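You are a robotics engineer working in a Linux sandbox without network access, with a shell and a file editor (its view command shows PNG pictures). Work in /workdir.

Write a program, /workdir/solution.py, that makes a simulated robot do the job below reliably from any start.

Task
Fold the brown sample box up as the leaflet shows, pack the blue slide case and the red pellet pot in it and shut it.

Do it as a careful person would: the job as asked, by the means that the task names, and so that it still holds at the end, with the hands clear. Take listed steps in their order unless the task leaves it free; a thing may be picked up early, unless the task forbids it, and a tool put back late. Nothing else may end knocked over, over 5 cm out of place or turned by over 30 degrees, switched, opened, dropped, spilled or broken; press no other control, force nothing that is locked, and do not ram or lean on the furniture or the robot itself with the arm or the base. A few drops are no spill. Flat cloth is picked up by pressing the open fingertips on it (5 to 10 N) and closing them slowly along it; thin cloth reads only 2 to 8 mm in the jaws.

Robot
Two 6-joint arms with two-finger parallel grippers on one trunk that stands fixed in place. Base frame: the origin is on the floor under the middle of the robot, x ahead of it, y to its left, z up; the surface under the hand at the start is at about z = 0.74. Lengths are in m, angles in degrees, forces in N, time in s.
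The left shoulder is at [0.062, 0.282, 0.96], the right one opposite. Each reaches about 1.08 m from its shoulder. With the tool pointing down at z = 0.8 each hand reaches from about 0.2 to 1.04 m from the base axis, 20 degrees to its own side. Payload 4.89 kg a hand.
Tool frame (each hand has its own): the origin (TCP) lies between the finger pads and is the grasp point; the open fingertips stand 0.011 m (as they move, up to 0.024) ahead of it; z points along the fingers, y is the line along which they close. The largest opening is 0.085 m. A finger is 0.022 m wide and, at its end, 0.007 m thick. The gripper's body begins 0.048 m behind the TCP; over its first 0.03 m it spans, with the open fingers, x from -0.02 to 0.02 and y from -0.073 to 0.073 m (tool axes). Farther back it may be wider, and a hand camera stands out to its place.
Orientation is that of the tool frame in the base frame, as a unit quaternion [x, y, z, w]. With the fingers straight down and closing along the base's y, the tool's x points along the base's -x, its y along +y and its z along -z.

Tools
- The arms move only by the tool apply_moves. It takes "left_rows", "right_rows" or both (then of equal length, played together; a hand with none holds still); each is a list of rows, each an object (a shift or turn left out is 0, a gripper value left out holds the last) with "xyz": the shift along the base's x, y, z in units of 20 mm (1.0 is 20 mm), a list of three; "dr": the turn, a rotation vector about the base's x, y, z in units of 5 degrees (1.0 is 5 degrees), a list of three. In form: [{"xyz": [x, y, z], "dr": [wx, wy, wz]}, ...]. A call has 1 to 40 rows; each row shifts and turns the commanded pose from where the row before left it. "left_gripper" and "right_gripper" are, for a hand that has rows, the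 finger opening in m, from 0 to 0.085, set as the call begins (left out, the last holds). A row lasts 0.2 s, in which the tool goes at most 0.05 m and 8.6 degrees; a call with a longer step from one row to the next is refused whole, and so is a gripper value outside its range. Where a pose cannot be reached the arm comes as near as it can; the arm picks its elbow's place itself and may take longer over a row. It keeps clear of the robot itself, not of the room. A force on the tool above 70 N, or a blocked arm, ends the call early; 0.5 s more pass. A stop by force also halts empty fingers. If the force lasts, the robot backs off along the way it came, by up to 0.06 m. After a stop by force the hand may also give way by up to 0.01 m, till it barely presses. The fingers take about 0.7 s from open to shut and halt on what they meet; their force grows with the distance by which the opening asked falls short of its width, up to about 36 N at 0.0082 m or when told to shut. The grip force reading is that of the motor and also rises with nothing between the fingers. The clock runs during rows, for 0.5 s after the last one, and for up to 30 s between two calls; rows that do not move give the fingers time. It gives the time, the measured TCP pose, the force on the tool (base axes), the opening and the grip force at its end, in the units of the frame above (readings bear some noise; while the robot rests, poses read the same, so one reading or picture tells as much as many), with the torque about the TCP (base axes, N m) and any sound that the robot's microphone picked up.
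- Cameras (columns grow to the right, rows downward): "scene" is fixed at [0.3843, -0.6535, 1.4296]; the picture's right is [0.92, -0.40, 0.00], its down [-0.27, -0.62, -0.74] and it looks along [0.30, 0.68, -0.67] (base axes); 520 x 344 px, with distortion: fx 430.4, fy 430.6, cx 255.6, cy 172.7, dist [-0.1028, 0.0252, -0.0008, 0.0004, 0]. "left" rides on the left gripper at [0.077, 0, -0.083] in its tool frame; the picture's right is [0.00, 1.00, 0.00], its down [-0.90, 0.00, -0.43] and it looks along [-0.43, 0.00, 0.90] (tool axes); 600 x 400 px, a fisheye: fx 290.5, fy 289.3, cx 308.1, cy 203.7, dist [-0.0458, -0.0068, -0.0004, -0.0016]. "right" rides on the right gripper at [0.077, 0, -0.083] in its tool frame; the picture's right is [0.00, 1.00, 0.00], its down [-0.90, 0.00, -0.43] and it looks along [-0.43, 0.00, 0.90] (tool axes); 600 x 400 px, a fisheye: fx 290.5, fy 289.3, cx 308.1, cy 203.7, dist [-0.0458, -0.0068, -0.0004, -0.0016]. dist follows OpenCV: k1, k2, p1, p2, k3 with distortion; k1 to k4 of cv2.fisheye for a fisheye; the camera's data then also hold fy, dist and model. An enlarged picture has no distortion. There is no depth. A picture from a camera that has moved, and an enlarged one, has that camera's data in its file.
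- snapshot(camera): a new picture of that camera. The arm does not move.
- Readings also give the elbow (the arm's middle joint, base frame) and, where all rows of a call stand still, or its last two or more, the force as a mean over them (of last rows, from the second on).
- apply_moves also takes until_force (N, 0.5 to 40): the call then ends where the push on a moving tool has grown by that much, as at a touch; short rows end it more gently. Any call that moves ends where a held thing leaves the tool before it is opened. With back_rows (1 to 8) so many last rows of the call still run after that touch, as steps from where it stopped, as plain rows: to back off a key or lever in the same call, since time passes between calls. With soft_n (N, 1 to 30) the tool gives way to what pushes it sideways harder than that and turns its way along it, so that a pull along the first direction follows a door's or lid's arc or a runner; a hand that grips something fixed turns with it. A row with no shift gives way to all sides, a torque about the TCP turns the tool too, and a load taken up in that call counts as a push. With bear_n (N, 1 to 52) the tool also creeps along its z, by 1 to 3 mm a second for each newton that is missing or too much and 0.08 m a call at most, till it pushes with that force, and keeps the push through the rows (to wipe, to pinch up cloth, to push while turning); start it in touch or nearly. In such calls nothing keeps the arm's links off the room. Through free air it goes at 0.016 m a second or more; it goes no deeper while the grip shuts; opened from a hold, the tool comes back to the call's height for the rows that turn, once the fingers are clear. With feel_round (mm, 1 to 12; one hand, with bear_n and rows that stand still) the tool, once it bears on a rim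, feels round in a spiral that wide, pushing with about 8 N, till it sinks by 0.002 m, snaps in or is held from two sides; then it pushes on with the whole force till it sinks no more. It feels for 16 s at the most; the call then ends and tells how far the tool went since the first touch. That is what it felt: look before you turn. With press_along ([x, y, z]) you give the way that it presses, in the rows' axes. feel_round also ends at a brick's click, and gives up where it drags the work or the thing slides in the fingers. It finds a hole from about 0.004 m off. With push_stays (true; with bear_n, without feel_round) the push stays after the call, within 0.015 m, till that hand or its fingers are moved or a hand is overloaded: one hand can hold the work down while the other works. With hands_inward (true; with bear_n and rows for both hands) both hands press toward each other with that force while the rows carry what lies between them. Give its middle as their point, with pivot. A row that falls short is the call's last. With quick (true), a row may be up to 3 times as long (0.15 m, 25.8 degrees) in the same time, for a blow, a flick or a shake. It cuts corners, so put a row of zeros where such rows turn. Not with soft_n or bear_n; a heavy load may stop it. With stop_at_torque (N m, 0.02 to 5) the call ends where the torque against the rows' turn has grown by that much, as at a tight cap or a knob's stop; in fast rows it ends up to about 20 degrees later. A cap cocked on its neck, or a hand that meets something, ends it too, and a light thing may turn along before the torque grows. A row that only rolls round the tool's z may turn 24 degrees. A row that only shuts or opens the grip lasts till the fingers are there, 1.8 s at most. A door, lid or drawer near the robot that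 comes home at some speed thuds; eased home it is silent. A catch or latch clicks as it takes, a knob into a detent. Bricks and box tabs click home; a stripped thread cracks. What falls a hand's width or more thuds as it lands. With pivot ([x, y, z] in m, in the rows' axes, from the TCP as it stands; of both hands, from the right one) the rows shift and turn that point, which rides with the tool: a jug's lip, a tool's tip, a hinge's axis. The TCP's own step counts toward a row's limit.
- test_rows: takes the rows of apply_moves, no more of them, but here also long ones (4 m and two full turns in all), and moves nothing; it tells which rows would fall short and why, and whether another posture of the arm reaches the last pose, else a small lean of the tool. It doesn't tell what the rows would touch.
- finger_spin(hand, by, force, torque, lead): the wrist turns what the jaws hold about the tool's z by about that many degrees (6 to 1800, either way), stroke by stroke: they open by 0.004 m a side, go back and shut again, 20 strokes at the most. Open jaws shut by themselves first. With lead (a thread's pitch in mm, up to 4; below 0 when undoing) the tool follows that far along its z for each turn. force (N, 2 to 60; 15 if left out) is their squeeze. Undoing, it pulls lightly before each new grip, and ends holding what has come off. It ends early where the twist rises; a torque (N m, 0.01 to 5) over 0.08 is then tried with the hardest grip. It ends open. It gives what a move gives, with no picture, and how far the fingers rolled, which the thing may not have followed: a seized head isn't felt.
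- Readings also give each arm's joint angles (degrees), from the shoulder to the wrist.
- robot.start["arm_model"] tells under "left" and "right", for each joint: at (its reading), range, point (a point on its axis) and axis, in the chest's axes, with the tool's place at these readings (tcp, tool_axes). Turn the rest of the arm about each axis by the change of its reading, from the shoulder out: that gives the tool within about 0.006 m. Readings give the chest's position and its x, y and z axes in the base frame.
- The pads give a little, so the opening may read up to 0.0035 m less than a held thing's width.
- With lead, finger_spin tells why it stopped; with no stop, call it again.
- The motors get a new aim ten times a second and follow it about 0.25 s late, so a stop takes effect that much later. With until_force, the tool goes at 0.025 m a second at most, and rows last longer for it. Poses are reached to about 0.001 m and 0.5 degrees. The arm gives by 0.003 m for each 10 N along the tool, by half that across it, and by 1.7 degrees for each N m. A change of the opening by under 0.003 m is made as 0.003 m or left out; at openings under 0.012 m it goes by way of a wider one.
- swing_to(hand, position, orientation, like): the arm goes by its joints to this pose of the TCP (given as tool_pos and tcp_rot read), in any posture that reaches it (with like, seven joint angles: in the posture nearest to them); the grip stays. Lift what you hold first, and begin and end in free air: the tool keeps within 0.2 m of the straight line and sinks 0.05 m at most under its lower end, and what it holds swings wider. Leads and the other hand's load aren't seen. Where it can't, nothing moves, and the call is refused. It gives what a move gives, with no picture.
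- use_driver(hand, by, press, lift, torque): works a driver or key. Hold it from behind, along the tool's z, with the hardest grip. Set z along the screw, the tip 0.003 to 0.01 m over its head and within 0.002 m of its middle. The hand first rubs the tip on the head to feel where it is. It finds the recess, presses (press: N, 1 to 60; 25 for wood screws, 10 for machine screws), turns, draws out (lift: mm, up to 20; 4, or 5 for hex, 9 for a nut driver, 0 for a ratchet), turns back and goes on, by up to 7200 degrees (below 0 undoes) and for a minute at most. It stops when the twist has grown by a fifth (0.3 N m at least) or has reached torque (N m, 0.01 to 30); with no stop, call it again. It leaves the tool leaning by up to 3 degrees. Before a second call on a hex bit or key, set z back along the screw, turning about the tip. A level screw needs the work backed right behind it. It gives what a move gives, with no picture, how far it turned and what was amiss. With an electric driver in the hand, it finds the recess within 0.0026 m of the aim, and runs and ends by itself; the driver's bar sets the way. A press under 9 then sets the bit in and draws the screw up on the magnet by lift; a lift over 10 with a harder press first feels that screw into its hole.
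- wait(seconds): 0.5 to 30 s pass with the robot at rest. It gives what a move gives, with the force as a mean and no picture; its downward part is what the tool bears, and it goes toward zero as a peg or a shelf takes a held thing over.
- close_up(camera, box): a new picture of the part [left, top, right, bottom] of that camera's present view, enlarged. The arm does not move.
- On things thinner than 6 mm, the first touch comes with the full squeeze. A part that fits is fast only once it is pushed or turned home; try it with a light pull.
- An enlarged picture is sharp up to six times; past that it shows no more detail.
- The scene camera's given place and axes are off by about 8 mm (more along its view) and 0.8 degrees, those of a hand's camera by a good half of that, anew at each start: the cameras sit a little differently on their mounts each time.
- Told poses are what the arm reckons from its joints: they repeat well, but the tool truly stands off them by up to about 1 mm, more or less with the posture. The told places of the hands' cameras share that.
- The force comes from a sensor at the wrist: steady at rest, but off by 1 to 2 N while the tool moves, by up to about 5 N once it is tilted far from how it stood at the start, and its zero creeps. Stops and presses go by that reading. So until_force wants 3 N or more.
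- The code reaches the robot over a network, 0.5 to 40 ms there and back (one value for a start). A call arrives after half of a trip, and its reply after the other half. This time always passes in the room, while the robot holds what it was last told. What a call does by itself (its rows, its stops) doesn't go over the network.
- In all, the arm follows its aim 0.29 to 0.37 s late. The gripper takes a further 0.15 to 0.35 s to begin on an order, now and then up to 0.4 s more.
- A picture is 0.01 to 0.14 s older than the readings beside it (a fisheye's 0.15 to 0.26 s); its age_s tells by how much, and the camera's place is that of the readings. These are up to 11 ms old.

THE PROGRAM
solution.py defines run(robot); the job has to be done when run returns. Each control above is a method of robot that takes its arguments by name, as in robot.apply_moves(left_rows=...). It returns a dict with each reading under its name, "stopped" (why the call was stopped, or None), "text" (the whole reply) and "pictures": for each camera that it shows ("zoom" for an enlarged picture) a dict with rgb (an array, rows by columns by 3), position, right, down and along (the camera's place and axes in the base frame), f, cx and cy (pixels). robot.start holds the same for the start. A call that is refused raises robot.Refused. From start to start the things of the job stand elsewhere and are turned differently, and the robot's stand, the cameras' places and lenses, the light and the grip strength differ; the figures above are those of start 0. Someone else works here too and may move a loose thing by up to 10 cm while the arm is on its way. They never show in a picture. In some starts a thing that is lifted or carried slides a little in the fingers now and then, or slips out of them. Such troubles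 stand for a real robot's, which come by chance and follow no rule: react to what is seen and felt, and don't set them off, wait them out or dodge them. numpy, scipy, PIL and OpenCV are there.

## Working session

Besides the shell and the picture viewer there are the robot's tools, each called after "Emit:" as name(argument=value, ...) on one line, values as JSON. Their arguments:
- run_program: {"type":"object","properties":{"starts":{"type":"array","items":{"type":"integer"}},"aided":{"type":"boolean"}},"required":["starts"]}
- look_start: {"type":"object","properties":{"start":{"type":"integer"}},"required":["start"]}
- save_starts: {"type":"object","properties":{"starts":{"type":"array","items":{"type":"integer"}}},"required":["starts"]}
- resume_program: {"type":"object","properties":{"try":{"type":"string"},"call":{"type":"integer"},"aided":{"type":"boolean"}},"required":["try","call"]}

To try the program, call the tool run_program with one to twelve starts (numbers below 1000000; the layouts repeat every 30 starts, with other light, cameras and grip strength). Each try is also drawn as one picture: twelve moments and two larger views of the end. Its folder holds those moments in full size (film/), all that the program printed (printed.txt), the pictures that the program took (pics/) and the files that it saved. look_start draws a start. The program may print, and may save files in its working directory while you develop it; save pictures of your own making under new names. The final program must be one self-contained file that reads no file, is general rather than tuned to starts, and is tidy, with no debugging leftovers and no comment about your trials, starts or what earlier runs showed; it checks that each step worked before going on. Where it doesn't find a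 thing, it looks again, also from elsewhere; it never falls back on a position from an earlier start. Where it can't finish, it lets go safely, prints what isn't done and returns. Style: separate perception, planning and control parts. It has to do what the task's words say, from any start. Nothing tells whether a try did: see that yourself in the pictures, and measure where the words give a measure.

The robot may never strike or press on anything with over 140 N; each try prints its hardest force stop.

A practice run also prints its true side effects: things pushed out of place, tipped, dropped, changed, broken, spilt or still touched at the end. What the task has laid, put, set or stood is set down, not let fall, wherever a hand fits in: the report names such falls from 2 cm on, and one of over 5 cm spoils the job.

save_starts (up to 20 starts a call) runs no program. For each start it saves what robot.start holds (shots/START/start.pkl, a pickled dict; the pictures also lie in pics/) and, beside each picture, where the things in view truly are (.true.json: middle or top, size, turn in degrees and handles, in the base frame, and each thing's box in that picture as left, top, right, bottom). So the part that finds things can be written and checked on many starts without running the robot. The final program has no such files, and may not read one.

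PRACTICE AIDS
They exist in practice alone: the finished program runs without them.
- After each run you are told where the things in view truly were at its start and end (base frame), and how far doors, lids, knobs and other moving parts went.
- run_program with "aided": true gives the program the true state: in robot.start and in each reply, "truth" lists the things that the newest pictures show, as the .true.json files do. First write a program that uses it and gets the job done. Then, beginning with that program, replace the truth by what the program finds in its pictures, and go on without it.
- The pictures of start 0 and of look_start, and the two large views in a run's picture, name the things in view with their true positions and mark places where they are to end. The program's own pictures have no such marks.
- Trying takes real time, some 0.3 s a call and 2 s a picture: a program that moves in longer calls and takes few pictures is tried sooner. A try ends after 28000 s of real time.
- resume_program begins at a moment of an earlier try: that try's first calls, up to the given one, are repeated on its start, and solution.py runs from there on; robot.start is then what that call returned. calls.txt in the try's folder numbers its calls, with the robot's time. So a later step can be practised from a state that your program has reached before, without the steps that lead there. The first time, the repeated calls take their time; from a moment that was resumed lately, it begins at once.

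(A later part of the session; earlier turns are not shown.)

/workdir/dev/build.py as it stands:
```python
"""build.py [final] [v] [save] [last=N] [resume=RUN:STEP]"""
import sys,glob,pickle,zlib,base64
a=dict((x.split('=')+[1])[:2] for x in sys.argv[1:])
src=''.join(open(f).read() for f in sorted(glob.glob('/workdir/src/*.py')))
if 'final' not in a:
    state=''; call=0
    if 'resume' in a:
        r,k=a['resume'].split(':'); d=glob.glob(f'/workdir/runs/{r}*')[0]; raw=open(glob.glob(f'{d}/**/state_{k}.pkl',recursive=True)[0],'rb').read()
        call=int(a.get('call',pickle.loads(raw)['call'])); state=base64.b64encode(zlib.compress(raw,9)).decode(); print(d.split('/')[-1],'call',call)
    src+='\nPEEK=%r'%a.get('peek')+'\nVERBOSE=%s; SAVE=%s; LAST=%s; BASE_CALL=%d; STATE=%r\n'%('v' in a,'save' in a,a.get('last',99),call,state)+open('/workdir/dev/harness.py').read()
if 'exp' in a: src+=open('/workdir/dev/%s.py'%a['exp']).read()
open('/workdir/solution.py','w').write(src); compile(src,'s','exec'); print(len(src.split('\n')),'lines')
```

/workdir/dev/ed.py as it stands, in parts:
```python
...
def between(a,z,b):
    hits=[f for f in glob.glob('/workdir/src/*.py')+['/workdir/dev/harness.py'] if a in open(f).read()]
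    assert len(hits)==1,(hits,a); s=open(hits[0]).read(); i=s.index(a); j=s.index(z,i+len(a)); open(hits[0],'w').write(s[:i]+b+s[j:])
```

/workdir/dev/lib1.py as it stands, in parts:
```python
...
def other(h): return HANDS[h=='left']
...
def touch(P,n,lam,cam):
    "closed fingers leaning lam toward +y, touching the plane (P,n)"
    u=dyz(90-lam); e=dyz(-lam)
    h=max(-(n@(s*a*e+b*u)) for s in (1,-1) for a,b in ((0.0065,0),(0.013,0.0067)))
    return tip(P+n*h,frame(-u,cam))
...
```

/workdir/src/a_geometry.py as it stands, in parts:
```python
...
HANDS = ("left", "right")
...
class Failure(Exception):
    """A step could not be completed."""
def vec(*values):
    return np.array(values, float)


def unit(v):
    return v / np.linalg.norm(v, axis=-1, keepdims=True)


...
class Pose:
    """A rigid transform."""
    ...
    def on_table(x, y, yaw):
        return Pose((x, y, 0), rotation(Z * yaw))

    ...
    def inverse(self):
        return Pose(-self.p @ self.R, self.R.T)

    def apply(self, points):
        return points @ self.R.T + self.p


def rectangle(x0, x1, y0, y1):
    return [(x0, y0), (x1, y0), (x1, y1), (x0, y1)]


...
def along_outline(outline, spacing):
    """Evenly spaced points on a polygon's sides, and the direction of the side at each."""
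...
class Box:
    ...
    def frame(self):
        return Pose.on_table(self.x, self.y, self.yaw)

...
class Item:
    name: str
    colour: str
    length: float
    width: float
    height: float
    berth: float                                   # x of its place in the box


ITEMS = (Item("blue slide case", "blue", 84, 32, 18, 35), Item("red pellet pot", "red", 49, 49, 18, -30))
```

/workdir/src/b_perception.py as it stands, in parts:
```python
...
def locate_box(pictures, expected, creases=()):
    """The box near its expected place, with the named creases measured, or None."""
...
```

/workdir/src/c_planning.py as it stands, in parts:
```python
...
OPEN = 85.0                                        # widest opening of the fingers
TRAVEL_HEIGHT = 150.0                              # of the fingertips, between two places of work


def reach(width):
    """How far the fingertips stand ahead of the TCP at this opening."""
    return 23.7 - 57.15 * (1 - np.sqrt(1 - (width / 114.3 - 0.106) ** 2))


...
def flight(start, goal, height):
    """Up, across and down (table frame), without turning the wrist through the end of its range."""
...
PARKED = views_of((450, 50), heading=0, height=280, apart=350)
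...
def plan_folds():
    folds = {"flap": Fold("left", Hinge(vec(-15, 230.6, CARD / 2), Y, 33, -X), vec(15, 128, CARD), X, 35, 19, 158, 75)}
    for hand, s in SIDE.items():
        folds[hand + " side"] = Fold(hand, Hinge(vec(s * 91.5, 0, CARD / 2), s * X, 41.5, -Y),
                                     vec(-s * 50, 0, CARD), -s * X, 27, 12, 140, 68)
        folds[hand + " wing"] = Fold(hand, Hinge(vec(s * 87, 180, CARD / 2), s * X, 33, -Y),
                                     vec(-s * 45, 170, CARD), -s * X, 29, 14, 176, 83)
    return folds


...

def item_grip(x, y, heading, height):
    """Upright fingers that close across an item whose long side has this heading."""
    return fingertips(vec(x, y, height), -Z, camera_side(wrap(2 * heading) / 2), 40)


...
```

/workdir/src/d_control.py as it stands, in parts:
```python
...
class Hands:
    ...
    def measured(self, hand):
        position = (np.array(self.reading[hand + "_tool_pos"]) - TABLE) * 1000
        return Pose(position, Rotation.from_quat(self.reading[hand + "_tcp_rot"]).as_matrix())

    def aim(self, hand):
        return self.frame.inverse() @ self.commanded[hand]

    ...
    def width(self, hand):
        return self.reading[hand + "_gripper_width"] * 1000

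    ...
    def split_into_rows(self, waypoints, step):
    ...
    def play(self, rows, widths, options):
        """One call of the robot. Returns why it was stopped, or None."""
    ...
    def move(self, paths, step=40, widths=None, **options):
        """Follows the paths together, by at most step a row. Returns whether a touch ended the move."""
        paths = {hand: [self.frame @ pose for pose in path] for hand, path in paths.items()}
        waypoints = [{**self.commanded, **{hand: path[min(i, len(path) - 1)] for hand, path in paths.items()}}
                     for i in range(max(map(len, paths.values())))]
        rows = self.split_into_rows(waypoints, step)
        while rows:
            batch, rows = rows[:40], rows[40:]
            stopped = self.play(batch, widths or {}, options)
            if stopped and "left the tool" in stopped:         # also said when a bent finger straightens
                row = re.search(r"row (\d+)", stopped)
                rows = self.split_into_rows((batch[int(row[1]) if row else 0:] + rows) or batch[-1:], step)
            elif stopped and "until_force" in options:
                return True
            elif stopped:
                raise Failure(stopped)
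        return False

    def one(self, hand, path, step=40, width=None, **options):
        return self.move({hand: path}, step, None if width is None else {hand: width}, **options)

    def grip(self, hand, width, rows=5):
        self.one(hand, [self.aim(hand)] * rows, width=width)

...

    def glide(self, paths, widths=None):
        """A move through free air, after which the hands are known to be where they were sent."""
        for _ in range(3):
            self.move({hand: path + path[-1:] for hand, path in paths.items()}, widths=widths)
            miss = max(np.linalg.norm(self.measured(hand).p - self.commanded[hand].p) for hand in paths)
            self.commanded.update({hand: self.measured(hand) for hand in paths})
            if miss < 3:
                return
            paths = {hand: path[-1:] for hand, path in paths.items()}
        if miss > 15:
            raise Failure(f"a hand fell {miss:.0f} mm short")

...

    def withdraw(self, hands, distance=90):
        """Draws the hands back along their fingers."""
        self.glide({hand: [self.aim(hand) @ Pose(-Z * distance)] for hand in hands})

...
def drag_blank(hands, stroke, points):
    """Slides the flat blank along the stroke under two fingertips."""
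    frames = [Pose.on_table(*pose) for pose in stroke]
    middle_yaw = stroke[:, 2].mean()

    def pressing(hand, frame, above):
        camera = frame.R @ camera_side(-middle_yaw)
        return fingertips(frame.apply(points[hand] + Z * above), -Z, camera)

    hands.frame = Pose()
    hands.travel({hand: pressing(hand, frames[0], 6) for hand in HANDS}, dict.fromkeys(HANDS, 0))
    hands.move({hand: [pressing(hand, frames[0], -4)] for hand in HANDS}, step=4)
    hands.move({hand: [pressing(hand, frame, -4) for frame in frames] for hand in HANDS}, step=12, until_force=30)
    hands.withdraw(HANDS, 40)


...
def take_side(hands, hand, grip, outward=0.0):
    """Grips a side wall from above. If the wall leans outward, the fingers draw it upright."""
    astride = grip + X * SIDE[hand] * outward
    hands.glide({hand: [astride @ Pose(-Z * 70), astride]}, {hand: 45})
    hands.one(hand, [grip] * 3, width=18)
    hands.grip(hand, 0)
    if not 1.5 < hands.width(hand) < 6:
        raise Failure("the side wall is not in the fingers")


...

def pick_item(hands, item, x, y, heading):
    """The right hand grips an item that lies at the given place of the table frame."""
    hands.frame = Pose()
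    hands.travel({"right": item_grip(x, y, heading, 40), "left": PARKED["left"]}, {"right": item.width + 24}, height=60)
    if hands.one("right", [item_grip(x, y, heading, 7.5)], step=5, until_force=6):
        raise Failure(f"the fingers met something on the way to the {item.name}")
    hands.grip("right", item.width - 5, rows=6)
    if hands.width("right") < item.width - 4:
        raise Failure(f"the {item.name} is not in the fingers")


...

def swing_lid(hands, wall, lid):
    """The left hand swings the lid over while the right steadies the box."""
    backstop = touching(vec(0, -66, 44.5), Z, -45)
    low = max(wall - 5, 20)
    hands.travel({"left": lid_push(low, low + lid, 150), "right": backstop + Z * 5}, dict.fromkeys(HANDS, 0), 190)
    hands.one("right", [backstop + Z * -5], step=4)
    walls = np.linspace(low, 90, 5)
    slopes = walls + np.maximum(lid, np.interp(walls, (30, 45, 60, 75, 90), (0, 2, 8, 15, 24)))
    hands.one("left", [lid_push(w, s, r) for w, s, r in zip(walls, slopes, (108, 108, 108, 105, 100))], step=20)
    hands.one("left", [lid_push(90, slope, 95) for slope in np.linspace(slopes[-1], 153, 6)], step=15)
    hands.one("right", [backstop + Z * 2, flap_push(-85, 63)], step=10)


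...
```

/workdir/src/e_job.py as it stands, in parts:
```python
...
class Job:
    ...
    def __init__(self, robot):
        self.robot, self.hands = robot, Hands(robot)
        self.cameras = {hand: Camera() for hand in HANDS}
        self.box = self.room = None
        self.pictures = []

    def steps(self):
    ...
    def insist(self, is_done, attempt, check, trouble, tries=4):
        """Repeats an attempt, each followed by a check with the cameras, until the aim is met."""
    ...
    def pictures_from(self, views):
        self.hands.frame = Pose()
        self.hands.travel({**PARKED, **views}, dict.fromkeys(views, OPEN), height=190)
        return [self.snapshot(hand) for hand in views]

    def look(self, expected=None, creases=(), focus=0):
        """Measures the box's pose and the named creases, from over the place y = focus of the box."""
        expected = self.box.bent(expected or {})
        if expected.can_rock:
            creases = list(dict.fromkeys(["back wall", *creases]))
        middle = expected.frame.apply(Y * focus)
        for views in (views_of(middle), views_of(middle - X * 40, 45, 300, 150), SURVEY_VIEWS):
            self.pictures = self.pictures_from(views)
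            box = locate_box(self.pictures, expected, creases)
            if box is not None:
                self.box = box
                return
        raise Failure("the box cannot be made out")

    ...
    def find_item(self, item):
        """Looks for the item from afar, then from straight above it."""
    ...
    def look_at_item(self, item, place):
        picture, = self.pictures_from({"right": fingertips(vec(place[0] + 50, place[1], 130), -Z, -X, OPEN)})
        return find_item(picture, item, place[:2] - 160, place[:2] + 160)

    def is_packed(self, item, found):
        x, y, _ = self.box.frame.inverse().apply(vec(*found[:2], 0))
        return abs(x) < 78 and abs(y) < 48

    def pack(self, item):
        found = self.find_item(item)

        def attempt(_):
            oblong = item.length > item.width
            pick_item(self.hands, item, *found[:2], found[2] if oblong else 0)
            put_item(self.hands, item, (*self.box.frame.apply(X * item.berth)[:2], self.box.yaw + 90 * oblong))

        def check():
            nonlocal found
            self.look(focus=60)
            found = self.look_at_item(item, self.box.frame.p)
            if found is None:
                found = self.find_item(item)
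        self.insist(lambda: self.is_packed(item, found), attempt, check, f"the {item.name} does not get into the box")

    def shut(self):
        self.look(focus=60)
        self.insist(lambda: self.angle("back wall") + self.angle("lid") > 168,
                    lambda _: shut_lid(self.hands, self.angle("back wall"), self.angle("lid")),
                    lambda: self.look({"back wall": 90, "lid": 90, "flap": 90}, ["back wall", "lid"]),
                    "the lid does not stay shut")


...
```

```bash
cd /workdir && cp -r src /workdir/tmp/src_backup_0101 && python3 - <<'E'
import sys; sys.path.insert(0,'dev'); from ed import *
# --- control: guarded descents, bounded resumption
between('        while rows:\n            batch, rows','    def one(self','''        for _ in range(len(rows) + 3):
            batch, rows = rows[:40], rows[40:]
            stopped = self.play(batch, widths or {}, options)
            if stopped and "left the tool" in stopped:         # also said when a bent finger straightens
                row = re.search(r"row (\\d+)", stopped)
                rows = self.split_into_rows((batch[int(row[1]) if row else 0:] + rows) or batch[-1:], step)
            elif stopped and "until_force" in options:
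                return True
            elif stopped:
                break
            if not rows:
                return False
        raise Failure(stopped)

''')
between('    def glide(self','    def withdraw(self','''    def glide(self, paths, widths=None, **options):
        """A move through free air, after which the hands are known to be where they were sent."""
        for _ in range(3):
            if self.move({hand: path + path[-1:] for hand, path in paths.items()}, widths=widths, **options):
                raise Failure("something is in the way")
            miss = max(np.linalg.norm(self.measured(hand).p - self.commanded[hand].p) for hand in paths)
            self.commanded.update({hand: self.measured(hand) for hand in paths})
            if miss < 3:
                return
            paths = {hand: path[-1:] for hand, path in paths.items()}
        if miss > 15:
            raise Failure(f"a hand fell {miss:.0f} mm short")

    def approach(self, goals):
        """Goes slowly to places that should be free, and no farther than a touch."""
        self.glide({hand: [goal] for hand, goal in goals.items()}, until_force=12)

    def travel(self, goals, widths=None, height=TRAVEL_HEIGHT):
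        """Flies over the work at the height and comes down at the goals, slowly at the last."""
        to_frame = self.frame.inverse()
        low = {hand: goal for hand, goal in goals.items() if goal.p[2] < min(height, CLEAR_HEIGHT) + reach(0) - 5}
        ends = {**goals, **{hand: Pose((*goal.p[:2], min(height, CLEAR_HEIGHT) + reach(0)), goal.R)
                            for hand, goal in low.items()}}
        self.glide({hand: [to_frame @ pose for pose in flight(self.commanded[hand], self.frame @ end, height)]
                    for hand, end in ends.items()}, widths)
        if low:
            self.approach(low)

''')
sub('''TRAVEL_HEIGHT = 150.0                              # of the fingertips, between two places of work
''','''TRAVEL_HEIGHT = 150.0                              # of the fingertips, between two places of work
CLEAR_HEIGHT = 62.0                                # at which they pass over the walls, even with an item
''')
sub('''    hands.glide({hand: [astride @ Pose(-Z * 70), astride]}, {hand: 45})
''','''    hands.glide({hand: [astride @ Pose(-Z * 70)]}, {hand: 45})
    hands.approach({hand: astride})
''')
between('    hands.move({hand: [pressing(hand, frames[0], -4)]','    hands.withdraw(HANDS, 40)','''    for _ in range(8):                                         # a chattering fingertip is set down afresh
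        hands.move({hand: [pressing(hand, frames[0], -3.5)] for hand in HANDS}, step=4)
        if not hands.move({hand: [pressing(hand, frame, -3.5) for frame in frames] for hand in HANDS},
                          step=12, until_force=25):
            break
        gaps = [sum(np.linalg.norm(pressing(hand, frame, 0).p - hands.aim(hand).p) for hand in HANDS) for frame in frames]
        frames = frames[int(np.argmin(gaps)):]
''')
sub('-s * X, 27, 12, 140, 68)','-s * X, 30, 15, 140, 68)')
sub('-s * X, 29, 14, 176, 83)','-s * X, 30, 16, 176, 83)')
# --- items
between('def pick_item(','def swing_lid(','''def holds(hands, item):
    return abs(hands.width("right") - item.width) < 4


def pick_item(hands, item, place):
    """The right hand grips an item that lies at the place (x, y, heading) of the table frame."""
    hands.frame = Pose()
    hands.travel({"right": item_grip(*place, CLEAR_HEIGHT), "left": PARKED["left"]}, {"right": item.width + 24},
                 height=CLEAR_HEIGHT)
    if hands.one("right", [item_grip(*place, 7.5)], step=5, until_force=6):
        raise Failure(f"the fingers met something on the way to the {item.name}")
    hands.grip("right", item.width - 6, rows=6)
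    if not holds(hands, item):
        raise Failure(f"the {item.name} is not in the fingers")


def put_item(hands, item, place, highest):
    """Carries the held item over the walls and lets go once it stands, unless it stands too high."""
    hands.travel({"right": item_grip(*place, CLEAR_HEIGHT)}, height=CLEAR_HEIGHT)
    if not holds(hands, item):
        raise Failure(f"the {item.name} slipped out of the fingers")
    if not hands.one("right", [item_grip(*place, 20)], step=5, until_force=5):
        hands.one("right", [item_grip(*place, 2)], step=2, until_force=3)
    if holds(hands, item) and hands.aim("right").p[2] > item_grip(*place, highest).p[2]:
        raise Failure(f"something is in the way of the {item.name}")
    hands.grip("right", item.width + 14)
    hands.withdraw(["right"])


def carry_item(hands, item, origin, goal):
    """Moves an item. If it cannot be set down at the goal, it is put back."""
    pick_item(hands, item, origin)
    try:
        put_item(hands, item, goal, highest=19)
    except Failure:
        if holds(hands, item):
            put_item(hands, item, origin, highest=CLEAR_HEIGHT)
        raise


''')
sub('''    berth: float                                   # x of its place in the box

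''','''    berth: float                                   # x of its place in the box

    @property
    def is_round(self):
        return self.length == self.width

    def outline(self, place):
        """Points round the item, lying at the place (x, y, heading of its long side)."""
        points, _ = along_outline(rectangle(-self.length / 2, self.length / 2, -self.width / 2, self.width / 2), 4)
        return Pose.on_table(*place).apply(unit(points) * self.width / 2 if self.is_round else points)

''')
sub('''def item_grip(x, y, heading, height):''','''def lies_inside(item, place):
    """Whether an item at this place of the box frame is between the walls."""
    return bool((np.abs(item.outline(place)[:, :2] - (0, 3)) < (94, 66)).all())


def free_berth(item, packed):
    """A place in the box with room for the item and the fingers beside those packed, or None."""
    taken = np.vstack([np.empty((0, 3))] + [other.outline(place) for other, place in packed.items()])
    needed = (item.length / 2 + 4, item.width / 2 + 20)
    for x in sorted(range(-60, 61, 5), key=lambda x: abs(x - item.berth)):
        place = (x, 2, 0 if item.is_round else 90)
        if not (np.abs(Pose.on_table(*place).inverse().apply(taken)[:, :2]) < needed).all(axis=1).any():
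            return place
    return None


def item_grip(x, y, heading, height):''')
between('    def is_packed(self','    def shut(self','''    def is_packed(self, item, found):
        """Whether the item lies in the box and leaves room for the rest. If so, its place is noted."""
        place = (*self.box.frame.inverse().apply(vec(*found[:2], 0))[:2], found[2] - self.box.yaw)
        packed = {**self.packed, item: place}
        if lies_inside(item, place) and all(free_berth(other, packed) for other in ITEMS if other not in packed):
            self.packed = packed
        return item in self.packed

    def pack(self, item):
        found = self.find_item(item)

        def attempt(number):
            x, y, heading = free_berth(item, self.packed)
            goal = (*self.box.frame.apply(vec(x, y, 0))[:2], self.box.yaw + heading)
            carry_item(self.hands, item, (*found[:2], 80 * (number % 2) if item.is_round else found[2]), goal)

        def check():
            nonlocal found
            self.look(focus=60)
            found = self.look_at_item(item, self.box.frame.p)
            if found is None:
                found = self.find_item(item)
        self.insist(lambda: self.is_packed(item, found), attempt, check,
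                    f"the {item.name} does not get into the box", tries=6)

''')
sub('''        self.pictures = []
''','''        self.packed = {}
''')
sub('''            self.pictures = self.pictures_from(views)
            box = locate_box(self.pictures, expected, creases)
''','''            box = locate_box(self.pictures_from(views), expected, creases)
''')
E
python3 dev/build.py v save
```

```text
1572 lines
```

Emit:
run_program(starts=[12,13,14,15,16,17], aided=true)

```text
start 12: the program ran to its end; ended at 679 s after 335 calls; force stops 1, the hardest at 70 N; side effects: none; picture: runs/048_start12/film.png
truly, at the start (base frame, m): brown sample box middle [0.442, 0.245, 0.741], turned 18.0 degrees; blue slide case middle [0.551, -0.086, 0.753], turned 176.0 degrees; brown sample box inside top [0.441, 0.246, 0.743], turned 18.0 degrees; red pellet pot middle [0.562, -0.012, 0.753], turned 162.0 degrees; brown sample box right side middle [0.548, 0.28, 0.741], turned to 0.0 degrees (shut 90.0, open 0.0); brown sample box right back ear middle [0.521, 0.362, 0.741], turned to 0.0 degrees (shut 90.0, open 0.0); grey sample tray middle [0.556, -0.047, 0.744], turned 172.0 degrees; brown sample box right front ear middle [0.576, 0.196, 0.741], turned to -0.0 degrees (shut 90.0, open 0.0); brown sample box right lid wing middle [0.484, 0.44, 0.741], turned to 0.0 degrees (shut 90.0, open 0.0); brown sample box back wall middle [0.414, 0.327, 0.741], turned to -0.0 degrees (shut 90.0, open 0.0); brown sample box front wall middle [0.469, 0.162, 0.741], turned to -0.0 degrees (shut 90.0, open 0.0); brown sample box lid middle [0.388, 0.405, 0.741], turned to 0.0 degrees (shut 90.0, open 0.0); brown sample box inner wall middle [0.484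, 0.117, 0.741], turned to 0.0 degrees (shut 90.0, open 0.0); brown sample box wall top middle [0.477, 0.139, 0.741], turned to -0.0 degrees (shut 90.0, open 0.0); brown sample box lid flap middle [0.364, 0.479, 0.741], turned to 0.0 degrees (shut 90.0, open 0.0); sample box leaflet middle [0.872, 0.104, 0.873], turned -72.0 degrees
truly, at the end (base frame, m): brown sample box inside top [0.521, 0.158, 0.743], turned 0.0 degrees; brown sample box wall top middle [0.521, 0.093, 0.783], turned to 90.0 degrees (shut 90.0, open 0.0); brown sample box lid flap middle [0.521, 0.1, 0.765], turned to 90.0 degrees (shut 90.0, open 0.0); brown sample box front wall middle [0.521, 0.089, 0.762], turned to 89.2 degrees (shut 90.0, open 0.0); brown sample box back wall middle [0.521, 0.223, 0.762], turned to 90.4 degrees (shut 90.0, open 0.0); brown sample box inner wall middle [0.521, 0.097, 0.762], turned to 89.0 degrees (shut 90.0, open 0.0); brown sample box lid middle [0.521, 0.161, 0.782], turned to 90.3 degrees (shut 90.0, open 0.0); brown sample box left lid wing middle [0.433, 0.158, 0.767], turned to 87.2 degrees (shut 90.0, open 0.0); grey sample tray middle [0.556, -0.047, 0.744], turned 172.0 degrees; brown sample box left side middle [0.429, 0.156, 0.762], turned to 89.0 degrees (shut 90.0, open 0.0); brown sample box right side middle [0.613, 0.157, 0.762], turned to 89.0 degrees (shut 90.0, open 0.0); sample box leaflet middle [0.872, 0.104, 0.873], turned -72.0 degrees
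truly, parts that move: brown sample box right side turns from 90 (shut) to 0 (open) degrees: 0 at the start, 0 to 133.4 on the way, 89 at the end; brown sample box right back ear turns from 90 (shut) to 0 (open) degrees: 0 at the start, 0 to 159.6 on the way, 89.8 at the end; brown sample box right front ear turns from 90 (shut) to 0 (open) degrees: -0 at the start, -0 to 157.3 on the way, 89.5 at the end; brown sample box right lid wing turns from 90 (shut) to 0 (open) degrees: 0 at the start, 0 to 159.9 on the way, 87.1 at the end; brown sample box back wall turns from 90 (shut) to 0 (open) degrees: -0 at the start, -0.1 to 90.6 on the way, 90.4 at the end; brown sample box front wall turns from 90 (shut) to 0 (open) degrees: -0 at the start, -0 to 91.6 on the way, 89.2 at the end; brown sample box lid turns from 90 (shut) to 0 (open) degrees: 0 at the start, -0.5 to 90.3 on the way, 90.3 at the end; brown sample box inner wall turns from 90 (shut) to 0 (open) degrees: 0 at the start, 0 to 108.3 on the way, 89 at the end
[332] The box is folded, packed and shut.
[335] END FW 89 BW 90 LID 90 FLAP 90 LW 87 RW 87 IW 89 WT 90 LBE 90 RBE 90 LFE 90 RFE 90

start 13: the program ran to its end; ended at 604 s after 297 calls; force stops 0; side effects: none; picture: runs/048_start13/film.png
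truly, at the start (base frame, m): brown sample box middle [0.471, 0.1, 0.741], turned -80.0 degrees; blue slide case middle [0.527, -0.121, 0.753], turned 56.0 degrees; brown sample box inside top [0.473, 0.101, 0.743], turned -80.0 degrees; red pellet pot middle [0.586, -0.168, 0.753], turned 42.0 degrees; brown sample box left back ear middle [0.536, 0.226, 0.741], turned to 0.0 degrees (shut 90.0, open 0.0); brown sample box left lid wing middle [0.622, 0.232, 0.741], turned to 0.0 degrees (shut 90.0, open 0.0); brown sample box left side middle [0.451, 0.211, 0.741], turned to 0.0 degrees (shut 90.0, open 0.0); yellow lens cloth middle [0.63, -0.432, 0.762], its own corners [[0.596, -0.352, 0.741], [0.586, -0.424, 0.758], [0.646, -0.565, 0.741], [0.599, -0.449, 0.768]], 18% lying open; brown sample box back wall middle [0.557, 0.116, 0.741], turned to -0.0 degrees (shut 90.0, open 0.0); brown sample box lid middle [0.638, 0.131, 0.741], turned to -0.0 degrees (shut 90.0, open 0.0); grey sample tray middle [0.559, -0.146, 0.744], turned 52.0 degrees; brown sample box left front ear middle [0.364, 0.194, 0.741], turned to -0.0 degrees (shut 90.0, open 0.0); brown sample box lid flap middle [0.714, 0.145, 0.741], turned to 0.0 degrees (shut 90.0, open 0.0); sample box leaflet middle [0.906, -0.036, 0.873], turned -75.0 degrees; brown sample box front wall middle [0.386, 0.085, 0.741], turned to -0.0 degrees (shut 90.0, open 0.0); brown sample box right lid wing middle [0.659, 0.031, 0.741], turned to 0.0 degrees (shut 90.0, open 0.0)
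truly, at the end (base frame, m): brown sample box inside top [0.521, 0.102, 0.743], turned 0.0 degrees; brown sample box wall top middle [0.521, 0.037, 0.783], turned to 89.4 degrees (shut 90.0, open 0.0); brown sample box front wall middle [0.521, 0.033, 0.762], turned to 89.3 degrees (shut 90.0, open 0.0); brown sample box back wall middle [0.521, 0.167, 0.762], turned to 90.4 degrees (shut 90.0, open 0.0); brown sample box lid flap middle [0.521, 0.044, 0.764], turned to 89.8 degrees (shut 90.0, open 0.0); brown sample box inner wall middle [0.521, 0.04, 0.762], turned to 89.6 degrees (shut 90.0, open 0.0); brown sample box lid middle [0.521, 0.105, 0.782], turned to 90.5 degrees (shut 90.0, open 0.0); brown sample box left lid wing middle [0.433, 0.102, 0.766], turned to 87.3 degrees (shut 90.0, open 0.0); brown sample box right side middle [0.613, 0.1, 0.762], turned to 89.0 degrees (shut 90.0, open 0.0); brown sample box left side middle [0.429, 0.1, 0.762], turned to 89.7 degrees (shut 90.0, open 0.0); grey sample tray middle [0.559, -0.146, 0.744], turned 52.0 degrees; sample box leaflet middle [0.906, -0.036, 0.873], turned -75.0 degrees
truly, parts that move: brown sample box left back ear turns from 90 (shut) to 0 (open) degrees: 0 at the start, -0.7 to 160.1 on the way, 89.8 at the end; brown sample box left lid wing turns from 90 (shut) to 0 (open) degrees: 0 at the start, 0 to 159.1 on the way, 87.3 at the end; brown sample box left side turns from 90 (shut) to 0 (open) degrees: 0 at the start, 0 to 134.5 on the way, 89.7 at the end; brown sample box back wall turns from 90 (shut) to 0 (open) degrees: -0 at the start, -0.1 to 90.6 on the way, 90.4 at the end; brown sample box lid turns from 90 (shut) to 0 (open) degrees: -0 at the start, -0.1 to 90.5 on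 the way, 90.5 at the end; brown sample box left front ear turns from 90 (shut) to 0 (open) degrees: -0 at the start, -0.7 to 158.5 on the way, 89.5 at the end; brown sample box lid flap turns from 90 (shut) to 0 (open) degrees: 0 at the start, 0 to 148.8 on the way, 89.8 at the end; brown sample box front wall turns from 90 (shut) to 0 (open) degrees: -0 at the start, -0 to 91.5 on the way, 89.3 at the end
[294] The box is folded, packed and shut.
[297] END FW 89 BW 90 LID 90 FLAP 90 LW 87 RW 87 IW 90 WT 89 LBE 90 RBE 90 LFE 90 RFE 90

start 14: the program ran to its end; ended at 573 s after 287 calls; force stops 0; side effects: none; picture: runs/048_start14/film.png
truly, at the start (base frame, m): brown sample box middle [0.473, 0.018, 0.741], turned -49.0 degrees; blue slide case middle [0.508, -0.287, 0.753], turned -61.0 degrees; brown sample box inside top [0.475, 0.019, 0.743], turned -49.0 degrees; red pellet pot middle [0.441, -0.319, 0.753], turned -75.0 degrees; brown sample box back wall middle [0.54, 0.075, 0.741], turned to -0.0 degrees (shut 90.0, open 0.0); brown sample box lid middle [0.602, 0.128, 0.741], turned to 0.0 degrees (shut 90.0, open 0.0); brown sample box right back ear middle [0.612, -0.011, 0.741], turned to 0.0 degrees (shut 90.0, open 0.0); brown sample box right lid wing middle [0.67, 0.052, 0.741], turned to 0.0 degrees (shut 90.0, open 0.0); brown sample box right side middle [0.547, -0.067, 0.741], turned to 0.0 degrees (shut 90.0, open 0.0); brown sample box left back ear middle [0.466, 0.159, 0.741], turned to 0.0 degrees (shut 90.0, open 0.0); brown sample box left lid wing middle [0.537, 0.207, 0.741], turned to 0.0 degrees (shut 90.0, open 0.0); yellow lens cloth middle [0.63, -0.532, 0.762], its own corners [[0.596, -0.451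, 0.741], [0.587, -0.524, 0.758], [0.646, -0.665, 0.741], [0.599, -0.548, 0.768]], 18% lying open; brown sample box lid flap middle [0.66, 0.179, 0.741], turned to 0.0 degrees (shut 90.0, open 0.0); brown sample box left side middle [0.4, 0.103, 0.741], turned to 0.0 degrees (shut 90.0, open 0.0); brown sample box front wall middle [0.407, -0.039, 0.741], turned to -0.0 degrees (shut 90.0, open 0.0); brown sample box right front ear middle [0.479, -0.125, 0.741], turned to -0.0 degrees (shut 90.0, open 0.0)
truly, at the end (base frame, m): brown sample box inside top [0.521, 0.103, 0.743], turned 1.0 degrees; brown sample box wall top middle [0.522, 0.037, 0.783], turned to 90.6 degrees (shut 90.0, open 0.0); brown sample box back wall middle [0.52, 0.167, 0.762], turned to 90.4 degrees (shut 90.0, open 0.0); brown sample box front wall middle [0.522, 0.034, 0.762], turned to 89.3 degrees (shut 90.0, open 0.0); brown sample box lid flap middle [0.522, 0.045, 0.764], turned to 89.4 degrees (shut 90.0, open 0.0); brown sample box inner wall middle [0.522, 0.041, 0.762], turned to 88.4 degrees (shut 90.0, open 0.0); brown sample box lid middle [0.521, 0.106, 0.781], turned to 90.9 degrees (shut 90.0, open 0.0); brown sample box right side middle [0.613, 0.102, 0.762], turned to 89.1 degrees (shut 90.0, open 0.0); brown sample box left side middle [0.429, 0.1, 0.762], turned to 89.2 degrees (shut 90.0, open 0.0); grey sample tray middle [0.472, -0.304, 0.744], turned -65.0 degrees; sample box leaflet middle [0.886, -0.235, 0.873], turned -102.0 degrees
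truly, parts that move: brown sample box back wall turns from 90 (shut) to 0 (open) degrees: -0 at the start, -0 to 90.6 on the way, 90.4 at the end; brown sample box lid turns from 90 (shut) to 0 (open) degrees: 0 at the start, -0.2 to 90.9 on the way, 90.9 at the end; brown sample box right back ear turns from 90 (shut) to 0 (open) degrees: 0 at the start, -0.2 to 161.6 on the way, 89.8 at the end; brown sample box right lid wing turns from 90 (shut) to 0 (open) degrees: 0 at the start, 0 to 157.9 on the way, 87.2 at the end; brown sample box right side turns from 90 (shut) to 0 (open) degrees: 0 at the start, 0 to 134.2 on the way, 89.1 at the end; brown sample box left back ear turns from 90 (shut) to 0 (open) degrees: 0 at the start, -1.2 to 160.9 on the way, 89.8 at the end; brown sample box left lid wing turns from 90 (shut) to 0 (open) degrees: 0 at the start, 0 to 160.7 on the way, 87.2 at the end; brown sample box lid flap turns from 90 (shut) to 0 (open) degrees: 0 at the start, 0 to 148.9 on the way, 89.4 at the end
[284] The box is folded, packed and shut.
[287] END FW 89 BW 90 LID 91 FLAP 89 LW 87 RW 87 IW 88 WT 91 LBE 90 RBE 90 LFE 90 RFE 90

start 15: the program ran to its end; ended at 389 s after 192 calls; force stops 0; side effects: none; picture: runs/048_start15/film.png
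truly, at the start (base frame, m): brown sample box middle [0.516, 0.09, 0.741], turned -97.0 degrees; blue slide case middle [0.561, -0.207, 0.753], turned -31.0 degrees; brown sample box inside top [0.518, 0.09, 0.743], turned -97.0 degrees; red pellet pot middle [0.518, -0.268, 0.753], turned -45.0 degrees; yellow lens cloth middle [0.68, -0.482, 0.762], its own corners [[0.646, -0.401, 0.741], [0.637, -0.474, 0.758], [0.696, -0.615, 0.741], [0.649, -0.498, 0.768]], 18% lying open; brown sample box left back ear middle [0.615, 0.192, 0.741], turned to 0.0 degrees (shut 90.0, open 0.0); brown sample box left side middle [0.529, 0.202, 0.741], turned to 0.0 degrees (shut 90.0, open 0.0); brown sample box left lid wing middle [0.698, 0.173, 0.741], turned to 0.0 degrees (shut 90.0, open 0.0); brown sample box left front ear middle [0.44, 0.212, 0.741], turned to -0.0 degrees (shut 90.0, open 0.0); brown sample box back wall middle [0.603, 0.081, 0.741], turned to -0.0 degrees (shut 90.0, open 0.0); grey sample tray middle [0.538, -0.24, 0.744], turned -35.0 degrees; brown sample box lid middle [0.684, 0.071, 0.741], turned to -0.0 degrees (shut 90.0, open 0.0); brown sample box front wall middle [0.429, 0.1, 0.741], turned to -0.0 degrees (shut 90.0, open 0.0); brown sample box wall top middle [0.405, 0.103, 0.741], turned to -0.0 degrees (shut 90.0, open 0.0); brown sample box lid flap middle [0.761, 0.062, 0.741], turned to 0.0 degrees (shut 90.0, open 0.0); brown sample box inner wall middle [0.382, 0.106, 0.741], turned to 0.0 degrees (shut 90.0, open 0.0)
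truly, at the end (base frame, m): brown sample box middle [0.611, 0.17, 0.741], turned -72.0 degrees; blue slide case middle [0.561, -0.207, 0.753], turned -31.0 degrees; brown sample box inside top [0.613, 0.171, 0.743], turned -72.0 degrees; red pellet pot middle [0.518, -0.268, 0.753], turned -45.0 degrees; brown sample box right side middle [0.639, 0.083, 0.762], turned to 88.9 degrees (shut 90.0, open 0.0); brown sample box left back ear middle [0.654, 0.257, 0.762], turned to 79.9 degrees (shut 90.0, open 0.0); brown sample box right back ear middle [0.696, 0.126, 0.762], turned to 79.8 degrees (shut 90.0, open 0.0); brown sample box left side middle [0.583, 0.258, 0.762], turned to 88.9 degrees (shut 90.0, open 0.0); brown sample box left lid wing middle [0.742, 0.32, 0.756], turned to 0.0 degrees (shut 90.0, open 0.0); brown sample box wall top middle [0.55, 0.151, 0.783], turned to 90.0 degrees (shut 90.0, open 0.0); brown sample box inner wall middle [0.554, 0.152, 0.762], turned to 89.0 degrees (shut 90.0, open 0.0); brown sample box front wall middle [0.547, 0.15, 0.762], turned to 89.2 degrees (shut 90.0, open 0.0); brown sample box back wall middle [0.694, 0.197, 0.744], turned to 8.2 degrees (shut 90.0, open 0.0); brown sample box lid middle [0.771, 0.222, 0.756], turned to -0.3 degrees (shut 90.0, open 0.0); brown sample box right lid wing middle [0.805, 0.126, 0.756], turned to 0.2 degrees (shut 90.0, open 0.0); brown sample box lid flap middle [0.844, 0.246, 0.767], turned to 0.5 degrees (shut 90.0, open 0.0)
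truly, parts that move: brown sample box left back ear turns from 90 (shut) to 0 (open) degrees: 0 at the start, -0.5 to 158.8 on the way, 79.9 at the end; brown sample box left side turns from 90 (shut) to 0 (open) degrees: 0 at the start, 0 to 134.4 on the way, 88.9 at the end; brown sample box left lid wing turns from 90 (shut) to 0 (open) degrees: 0 at the start, 0 to 0 on the way, 0 at the end; brown sample box left front ear turns from 90 (shut) to 0 (open) degrees: -0 at the start, -0.5 to 155.9 on the way, 89.5 at the end; brown sample box back wall turns from 90 (shut) to 0 (open) degrees: -0 at the start, -0 to 26.5 on the way, 8.2 at the end; brown sample box lid turns from 90 (shut) to 0 (open) degrees: -0 at the start, -0.9 to 11.2 on the way, -0.3 at the end; brown sample box front wall turns from 90 (shut) to 0 (open) degrees: -0 at the start, -0 to 91.5 on the way, 89.2 at the end; brown sample box wall top turns from 90 (shut) to 0 (open) degrees: -0 at the start, -0 to 98.5 on the way, 90 at the end
[189] Gave up: the back wall does not stay up. Not done: fold the back wall up; fold the lid's wings and flap; turn the box for packing; pack the blue slide case; pack the red 
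[192] END LS 89 RS 89 FW 89 BW 8 IW 89 WT 90 LBE 80 RBE 80 LFE 90 RFE 90

start 16: the program ran to its end; ended at 681 s after 360 calls; force stops 0; side effects: none; picture: runs/048_start16/film.png
truly, at the start (base frame, m): brown sample box middle [0.541, 0.204, 0.742], turned -152.0 degrees; blue slide case middle [0.638, -0.095, 0.753], turned 30.0 degrees; brown sample box inside top [0.542, 0.203, 0.743], turned -152.0 degrees; red pellet pot middle [0.671, -0.162, 0.753], turned 16.0 degrees; brown sample box left front ear middle [0.598, 0.336, 0.742], turned to -0.0 degrees (shut 90.0, open 0.0); grey sample tray middle [0.655, -0.131, 0.744], turned 26.0 degrees; brown sample box right lid wing middle [0.532, 0.005, 0.742], turned to 0.0 degrees (shut 90.0, open 0.0); brown sample box lid flap middle [0.658, -0.013, 0.741], turned to 0.0 degrees (shut 90.0, open 0.0); brown sample box inner wall middle [0.477, 0.323, 0.742], turned to 0.0 degrees (shut 90.0, open 0.0); brown sample box left side middle [0.64, 0.257, 0.742], turned to -0.0 degrees (shut 90.0, open 0.0); brown sample box wall top middle [0.488, 0.302, 0.742], turned to 0.0 degrees (shut 90.0, open 0.0); brown sample box front wall middle [0.5, 0.281, 0.742], turned to -0.0 degrees (shut 90.0, open 0.0); brown sample box lid middle [0.621, 0.055, 0.742], turned to -0.0 degrees (shut 90.0, open 0.0); brown sample box right back ear middle [0.483, 0.075, 0.742], turned to 0.0 degrees (shut 90.0, open 0.0); brown sample box left back ear middle [0.681, 0.181, 0.742], turned to 0.0 degrees (shut 90.0, open 0.0); brown sample box back wall middle [0.582, 0.127, 0.742], turned to 0.0 degrees (shut 90.0, open 0.0)
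truly, at the end (base frame, m): brown sample box inside top [0.525, -0.027, 0.743], turned 0.0 degrees; brown sample box wall top middle [0.525, -0.099, 0.785], turned to 50.4 degrees (shut 90.0, open 0.0); brown sample box inner wall middle [0.525, -0.077, 0.781], turned to 65.7 degrees (shut 90.0, open 0.0); brown sample box front wall middle [0.525, -0.098, 0.762], turned to 81.7 degrees (shut 90.0, open 0.0); brown sample box left lid wing middle [0.437, -0.027, 0.776], turned to 86.1 degrees (shut 90.0, open 0.0); brown sample box lid middle [0.525, -0.022, 0.791], turned to 83.3 degrees (shut 90.0, open 0.0); brown sample box left side middle [0.433, -0.028, 0.762], turned to 87.6 degrees (shut 90.0, open 0.0); brown sample box back wall middle [0.525, 0.038, 0.762], turned to 88.9 degrees (shut 90.0, open 0.0); brown sample box right lid wing middle [0.627, -0.025, 0.793], turned to -5.2 degrees (shut 90.0, open 0.0); grey sample tray middle [0.67, -0.17, 0.744], turned 32.0 degrees
truly, parts that move: brown sample box left front ear turns from 90 (shut) to 0 (open) degrees: -0 at the start, -0.6 to 160.2 on the way, 88.7 at the end; brown sample box right lid wing turns from 90 (shut) to 0 (open) degrees: 0 at the start, -5.2 to 156.7 on the way, -5.2 at the end; brown sample box lid flap turns from 90 (shut) to 0 (open) degrees: 0 at the start, 0 to 152.5 on the way, 147.3 at the end; brown sample box inner wall turns from 90 (shut) to 0 (open) degrees: 0 at the start, 0 to 108.7 on the way, 65.7 at the end; brown sample box left side turns from 90 (shut) to 0 (open) degrees: -0 at the start, -0 to 134.4 on the way, 87.6 at the end; brown sample box wall top turns from 90 (shut) to 0 (open) degrees: 0 at the start, 0 to 98.3 on the way, 50.4 at the end; brown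 sample box front wall turns from 90 (shut) to 0 (open) degrees: -0 at the start, -0 to 91.6 on the way, 81.7 at the end; brown sample box lid turns from 90 (shut) to 0 (open) degrees: -0 at the start, -0.4 to 90.3 on the way, 83.3 at the end
[357] Gave up: the box cannot be made out. Not done: shut the lid
[360] END LS 88 RS 92 FW 82 BW 89 LID 83 FLAP 147 LW 86 RW -5 IW 66 WT 50 RBE 90 LFE 89 RFE 89

start 17: the program ran to its end; ended at 619 s after 317 calls; force stops 0; side effects: none; picture: runs/048_start17/film.png
truly, at the start (base frame, m): brown sample box middle [0.512, 0.157, 0.741], turned 15.0 degrees; blue slide case middle [0.469, -0.132, 0.753], turned 15.0 degrees; brown sample box inside top [0.511, 0.159, 0.743], turned 15.0 degrees; red pellet pot middle [0.483, -0.206, 0.753], turned 1.0 degrees; yellow lens cloth middle [0.63, -0.432, 0.762], its own corners [[0.596, -0.352, 0.741], [0.586, -0.424, 0.758], [0.646, -0.565, 0.741], [0.599, -0.449, 0.768]], 18% lying open; brown sample box back wall middle [0.489, 0.241, 0.741], turned to -0.0 degrees (shut 90.0, open 0.0); brown sample box right back ear middle [0.597, 0.27, 0.741], turned to 0.0 degrees (shut 90.0, open 0.0); brown sample box right side middle [0.62, 0.186, 0.741], turned to 0.0 degrees (shut 90.0, open 0.0); brown sample box lid middle [0.468, 0.32, 0.741], turned to 0.0 degrees (shut 90.0, open 0.0); brown sample box front wall middle [0.535, 0.073, 0.741], turned to -0.0 degrees (shut 90.0, open 0.0); brown sample box left back ear middle [0.381, 0.211, 0.741], turned to 0.0 degrees (shut 90.0, open 0.0); brown sample box left side middle [0.404, 0.128, 0.741], turned to 0.0 degrees (shut 90.0, open 0.0); brown sample box right lid wing middle [0.566, 0.349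, 0.741], turned to 0.0 degrees (shut 90.0, open 0.0); brown sample box wall top middle [0.541, 0.05, 0.741], turned to -0.0 degrees (shut 90.0, open 0.0); brown sample box right front ear middle [0.643, 0.1, 0.741], turned to -0.0 degrees (shut 90.0, open 0.0); sample box leaflet middle [0.902, -0.09, 0.873], turned -83.0 degrees
truly, at the end (base frame, m): brown sample box inside top [0.522, 0.101, 0.743], turned 0.0 degrees; brown sample box wall top middle [0.522, 0.036, 0.783], turned to 89.9 degrees (shut 90.0, open 0.0); brown sample box lid flap middle [0.522, 0.043, 0.765], turned to 90.0 degrees (shut 90.0, open 0.0); brown sample box front wall middle [0.522, 0.033, 0.762], turned to 89.3 degrees (shut 90.0, open 0.0); brown sample box back wall middle [0.521, 0.166, 0.762], turned to 90.4 degrees (shut 90.0, open 0.0); brown sample box inner wall middle [0.522, 0.04, 0.762], turned to 89.1 degrees (shut 90.0, open 0.0); brown sample box lid middle [0.522, 0.104, 0.782], turned to 90.3 degrees (shut 90.0, open 0.0); brown sample box left lid wing middle [0.434, 0.101, 0.767], turned to 87.3 degrees (shut 90.0, open 0.0); brown sample box left side middle [0.43, 0.099, 0.762], turned to 89.8 degrees (shut 90.0, open 0.0); brown sample box right side middle [0.613, 0.1, 0.762], turned to 89.0 degrees (shut 90.0, open 0.0); grey sample tray middle [0.477, -0.171, 0.744], turned 11.0 degrees; sample box leaflet middle [0.902, -0.09, 0.873], turned -83.0 degrees
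truly, parts that move: brown sample box back wall turns from 90 (shut) to 0 (open) degrees: -0 at the start, -0.2 to 90.6 on the way, 90.4 at the end; brown sample box right back ear turns from 90 (shut) to 0 (open) degrees: 0 at the start, 0 to 162.2 on the way, 89.8 at the end; brown sample box right side turns from 90 (shut) to 0 (open) degrees: 0 at the start, 0 to 133 on the way, 89 at the end; brown sample box lid turns from 90 (shut) to 0 (open) degrees: 0 at the start, 0 to 90.3 on the way, 90.3 at the end; brown sample box front wall turns from 90 (shut) to 0 (open) degrees: -0 at the start, -0 to 91.4 on the way, 89.3 at the end; brown sample box left back ear turns from 90 (shut) to 0 (open) degrees: 0 at the start, -0.7 to 159.5 on the way, 89.8 at the end; brown sample box left side turns from 90 (shut) to 0 (open) degrees: 0 at the start, 0 to 134.5 on the way, 89.8 at the end; brown sample box right lid wing turns from 90 (shut) to 0 (open) degrees: 0 at the start, 0 to 160.8 on the way, 87.2 at the end
[314] The box is folded, packed and shut.
[317] END LS 90 RS 89 FW 89 BW 90 LID 90 FLAP 90 LW 87 IW 89 WT 90 LBE 90 LFE 90 RFE 90
```

```bash
cd /workdir; awk '/^== 5/{f=1} f' runs/048_start15/log.txt | cut -c1-200 | grep -vE "w(45|18|38)\." | head -60
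```

```text
== 5 fold the back wall up (call 137, 377 s real)
    [142] l [-91.   15.2  18.1] e[ 0.3 -0.1  0.2] F[2.1 0.6 1. ] w3.2
    [143] l [-91.   15.2  18.1] e[ 0.3 -0.1  0.2] F[2.3 0.6 1.1] w3.2
    [144] l [-91.1  83.9  50.7] e[ 0.3  0.  -0.7] F[-1.4 -3.6  1.7] w3.2
    [145] l [-91.1  34.1  45.3] e[0.3 0.2 0.9] F[0.5 1.8 2.6] w2.8
[150] look [529.5 146.2 -72.5] err [ 0.   0.1 -0. ] tilt 0 | BW 5 | true LS 89 RS 89 FW 89 BW 5 IW 89 WT 90 LBE 80 RBE 80 LFE 90 RFE 90
    [155] l [-91.4  15.1  17.5] e[-0.   0.  -0.3] F[2.1 0.2 1.1] w3.2
    [156] l [-91.4  15.1  17.5] e[-0.   0.  -0.3] F[2.1 0.2 1.1] w3.2
    [157] l [-91.4  83.4  52.7] e[ 0.2 -0.4  1.1] F[-0.5 -3.1  1.2] w3.2
    [158] l [-91.6  33.4  45. ] e[-0.1 -0.4  0.6] F[ 0.1 -0.1  0.2] w3.2
[163] look [557.1 154.3 -72.3] err [ 0.2  0.3 -0.1] tilt 0 | BW 7 | true LS 89 RS 89 FW 89 BW 7 IW 89 WT 90 LBE 80 RBE 80 LFE 90 RFE 90
    [167] l [-91.7  16.   17.7] e[-0.3  0.8 -0.1] F[ 1.7 -1.3  0.6] w17.8
    [168] l [-91.6  15.9  17.9] e[-0.2  0.8 -0. ] F[ 2.1 -1.4  0.7] w2.8
    [169] l [-91.6  15.9  17.9] e[-0.2  0.8 -0. ] F[ 2.3 -1.4  0.6] w2.8
    [170] l [-91.2  83.6  52.8] e[ 0.2 -0.1  1.2] F[-1.7 -4.   2.4] w3.2
    [171] l [-91.   34.   44.6] e[0.5 0.4 0.2] F[ 0.1 -0.6 -0.1] w2.8
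[176] look [584.5 161.9 -71.8] err [ 0.3  0.4 -0.2] tilt 0 | BW 8 | true LS 89 RS 89 FW 89 BW 8 IW 89 WT 90 LBE 80 RBE 80 LFE 90 RFE 90
    [180] l [-92.   15.4  17.5] e[-0.8  0.2 -0.3] F[ 2.3 -0.3  0.7] w17.8
    [181] l [-92.   15.4  17.7] e[-0.8  0.2 -0.2] F[ 2.2 -0.1  0.8] w3.2
    [182] l [-92.   15.3  17.6] e[-0.8  0.2 -0.2] F[ 2.2 -0.2  0.7] w3.2
    [183] l [-91.   83.   53.3] e[ 0.3 -0.8  1.8] F[-0.5 -4.6  2.6] w3.2
    [184] l [-91.9  33.7  45. ] e[-0.5 -0.1  0.6] F[0.4 0.2 0.1] w2.8
[189] look [611.3 170.2 -72.1] err [0.1 0.3 0. ] tilt 0 | BW 8 | true LS 89 RS 89 FW 89 BW 8 IW 89 WT 90 LBE 80 RBE 80 LFE 90 RFE 90
Gave up: the back wall does not stay up. Not done: fold the back wall up; fold the lid's wings and flap; turn the box for packing; pack the blue slide case; pack the red pellet pot; shut the lid
END LS 89 RS 89 FW 89 BW 8 IW 89 WT 90 LBE 80 RBE 80 LFE 90 RFE 90
```

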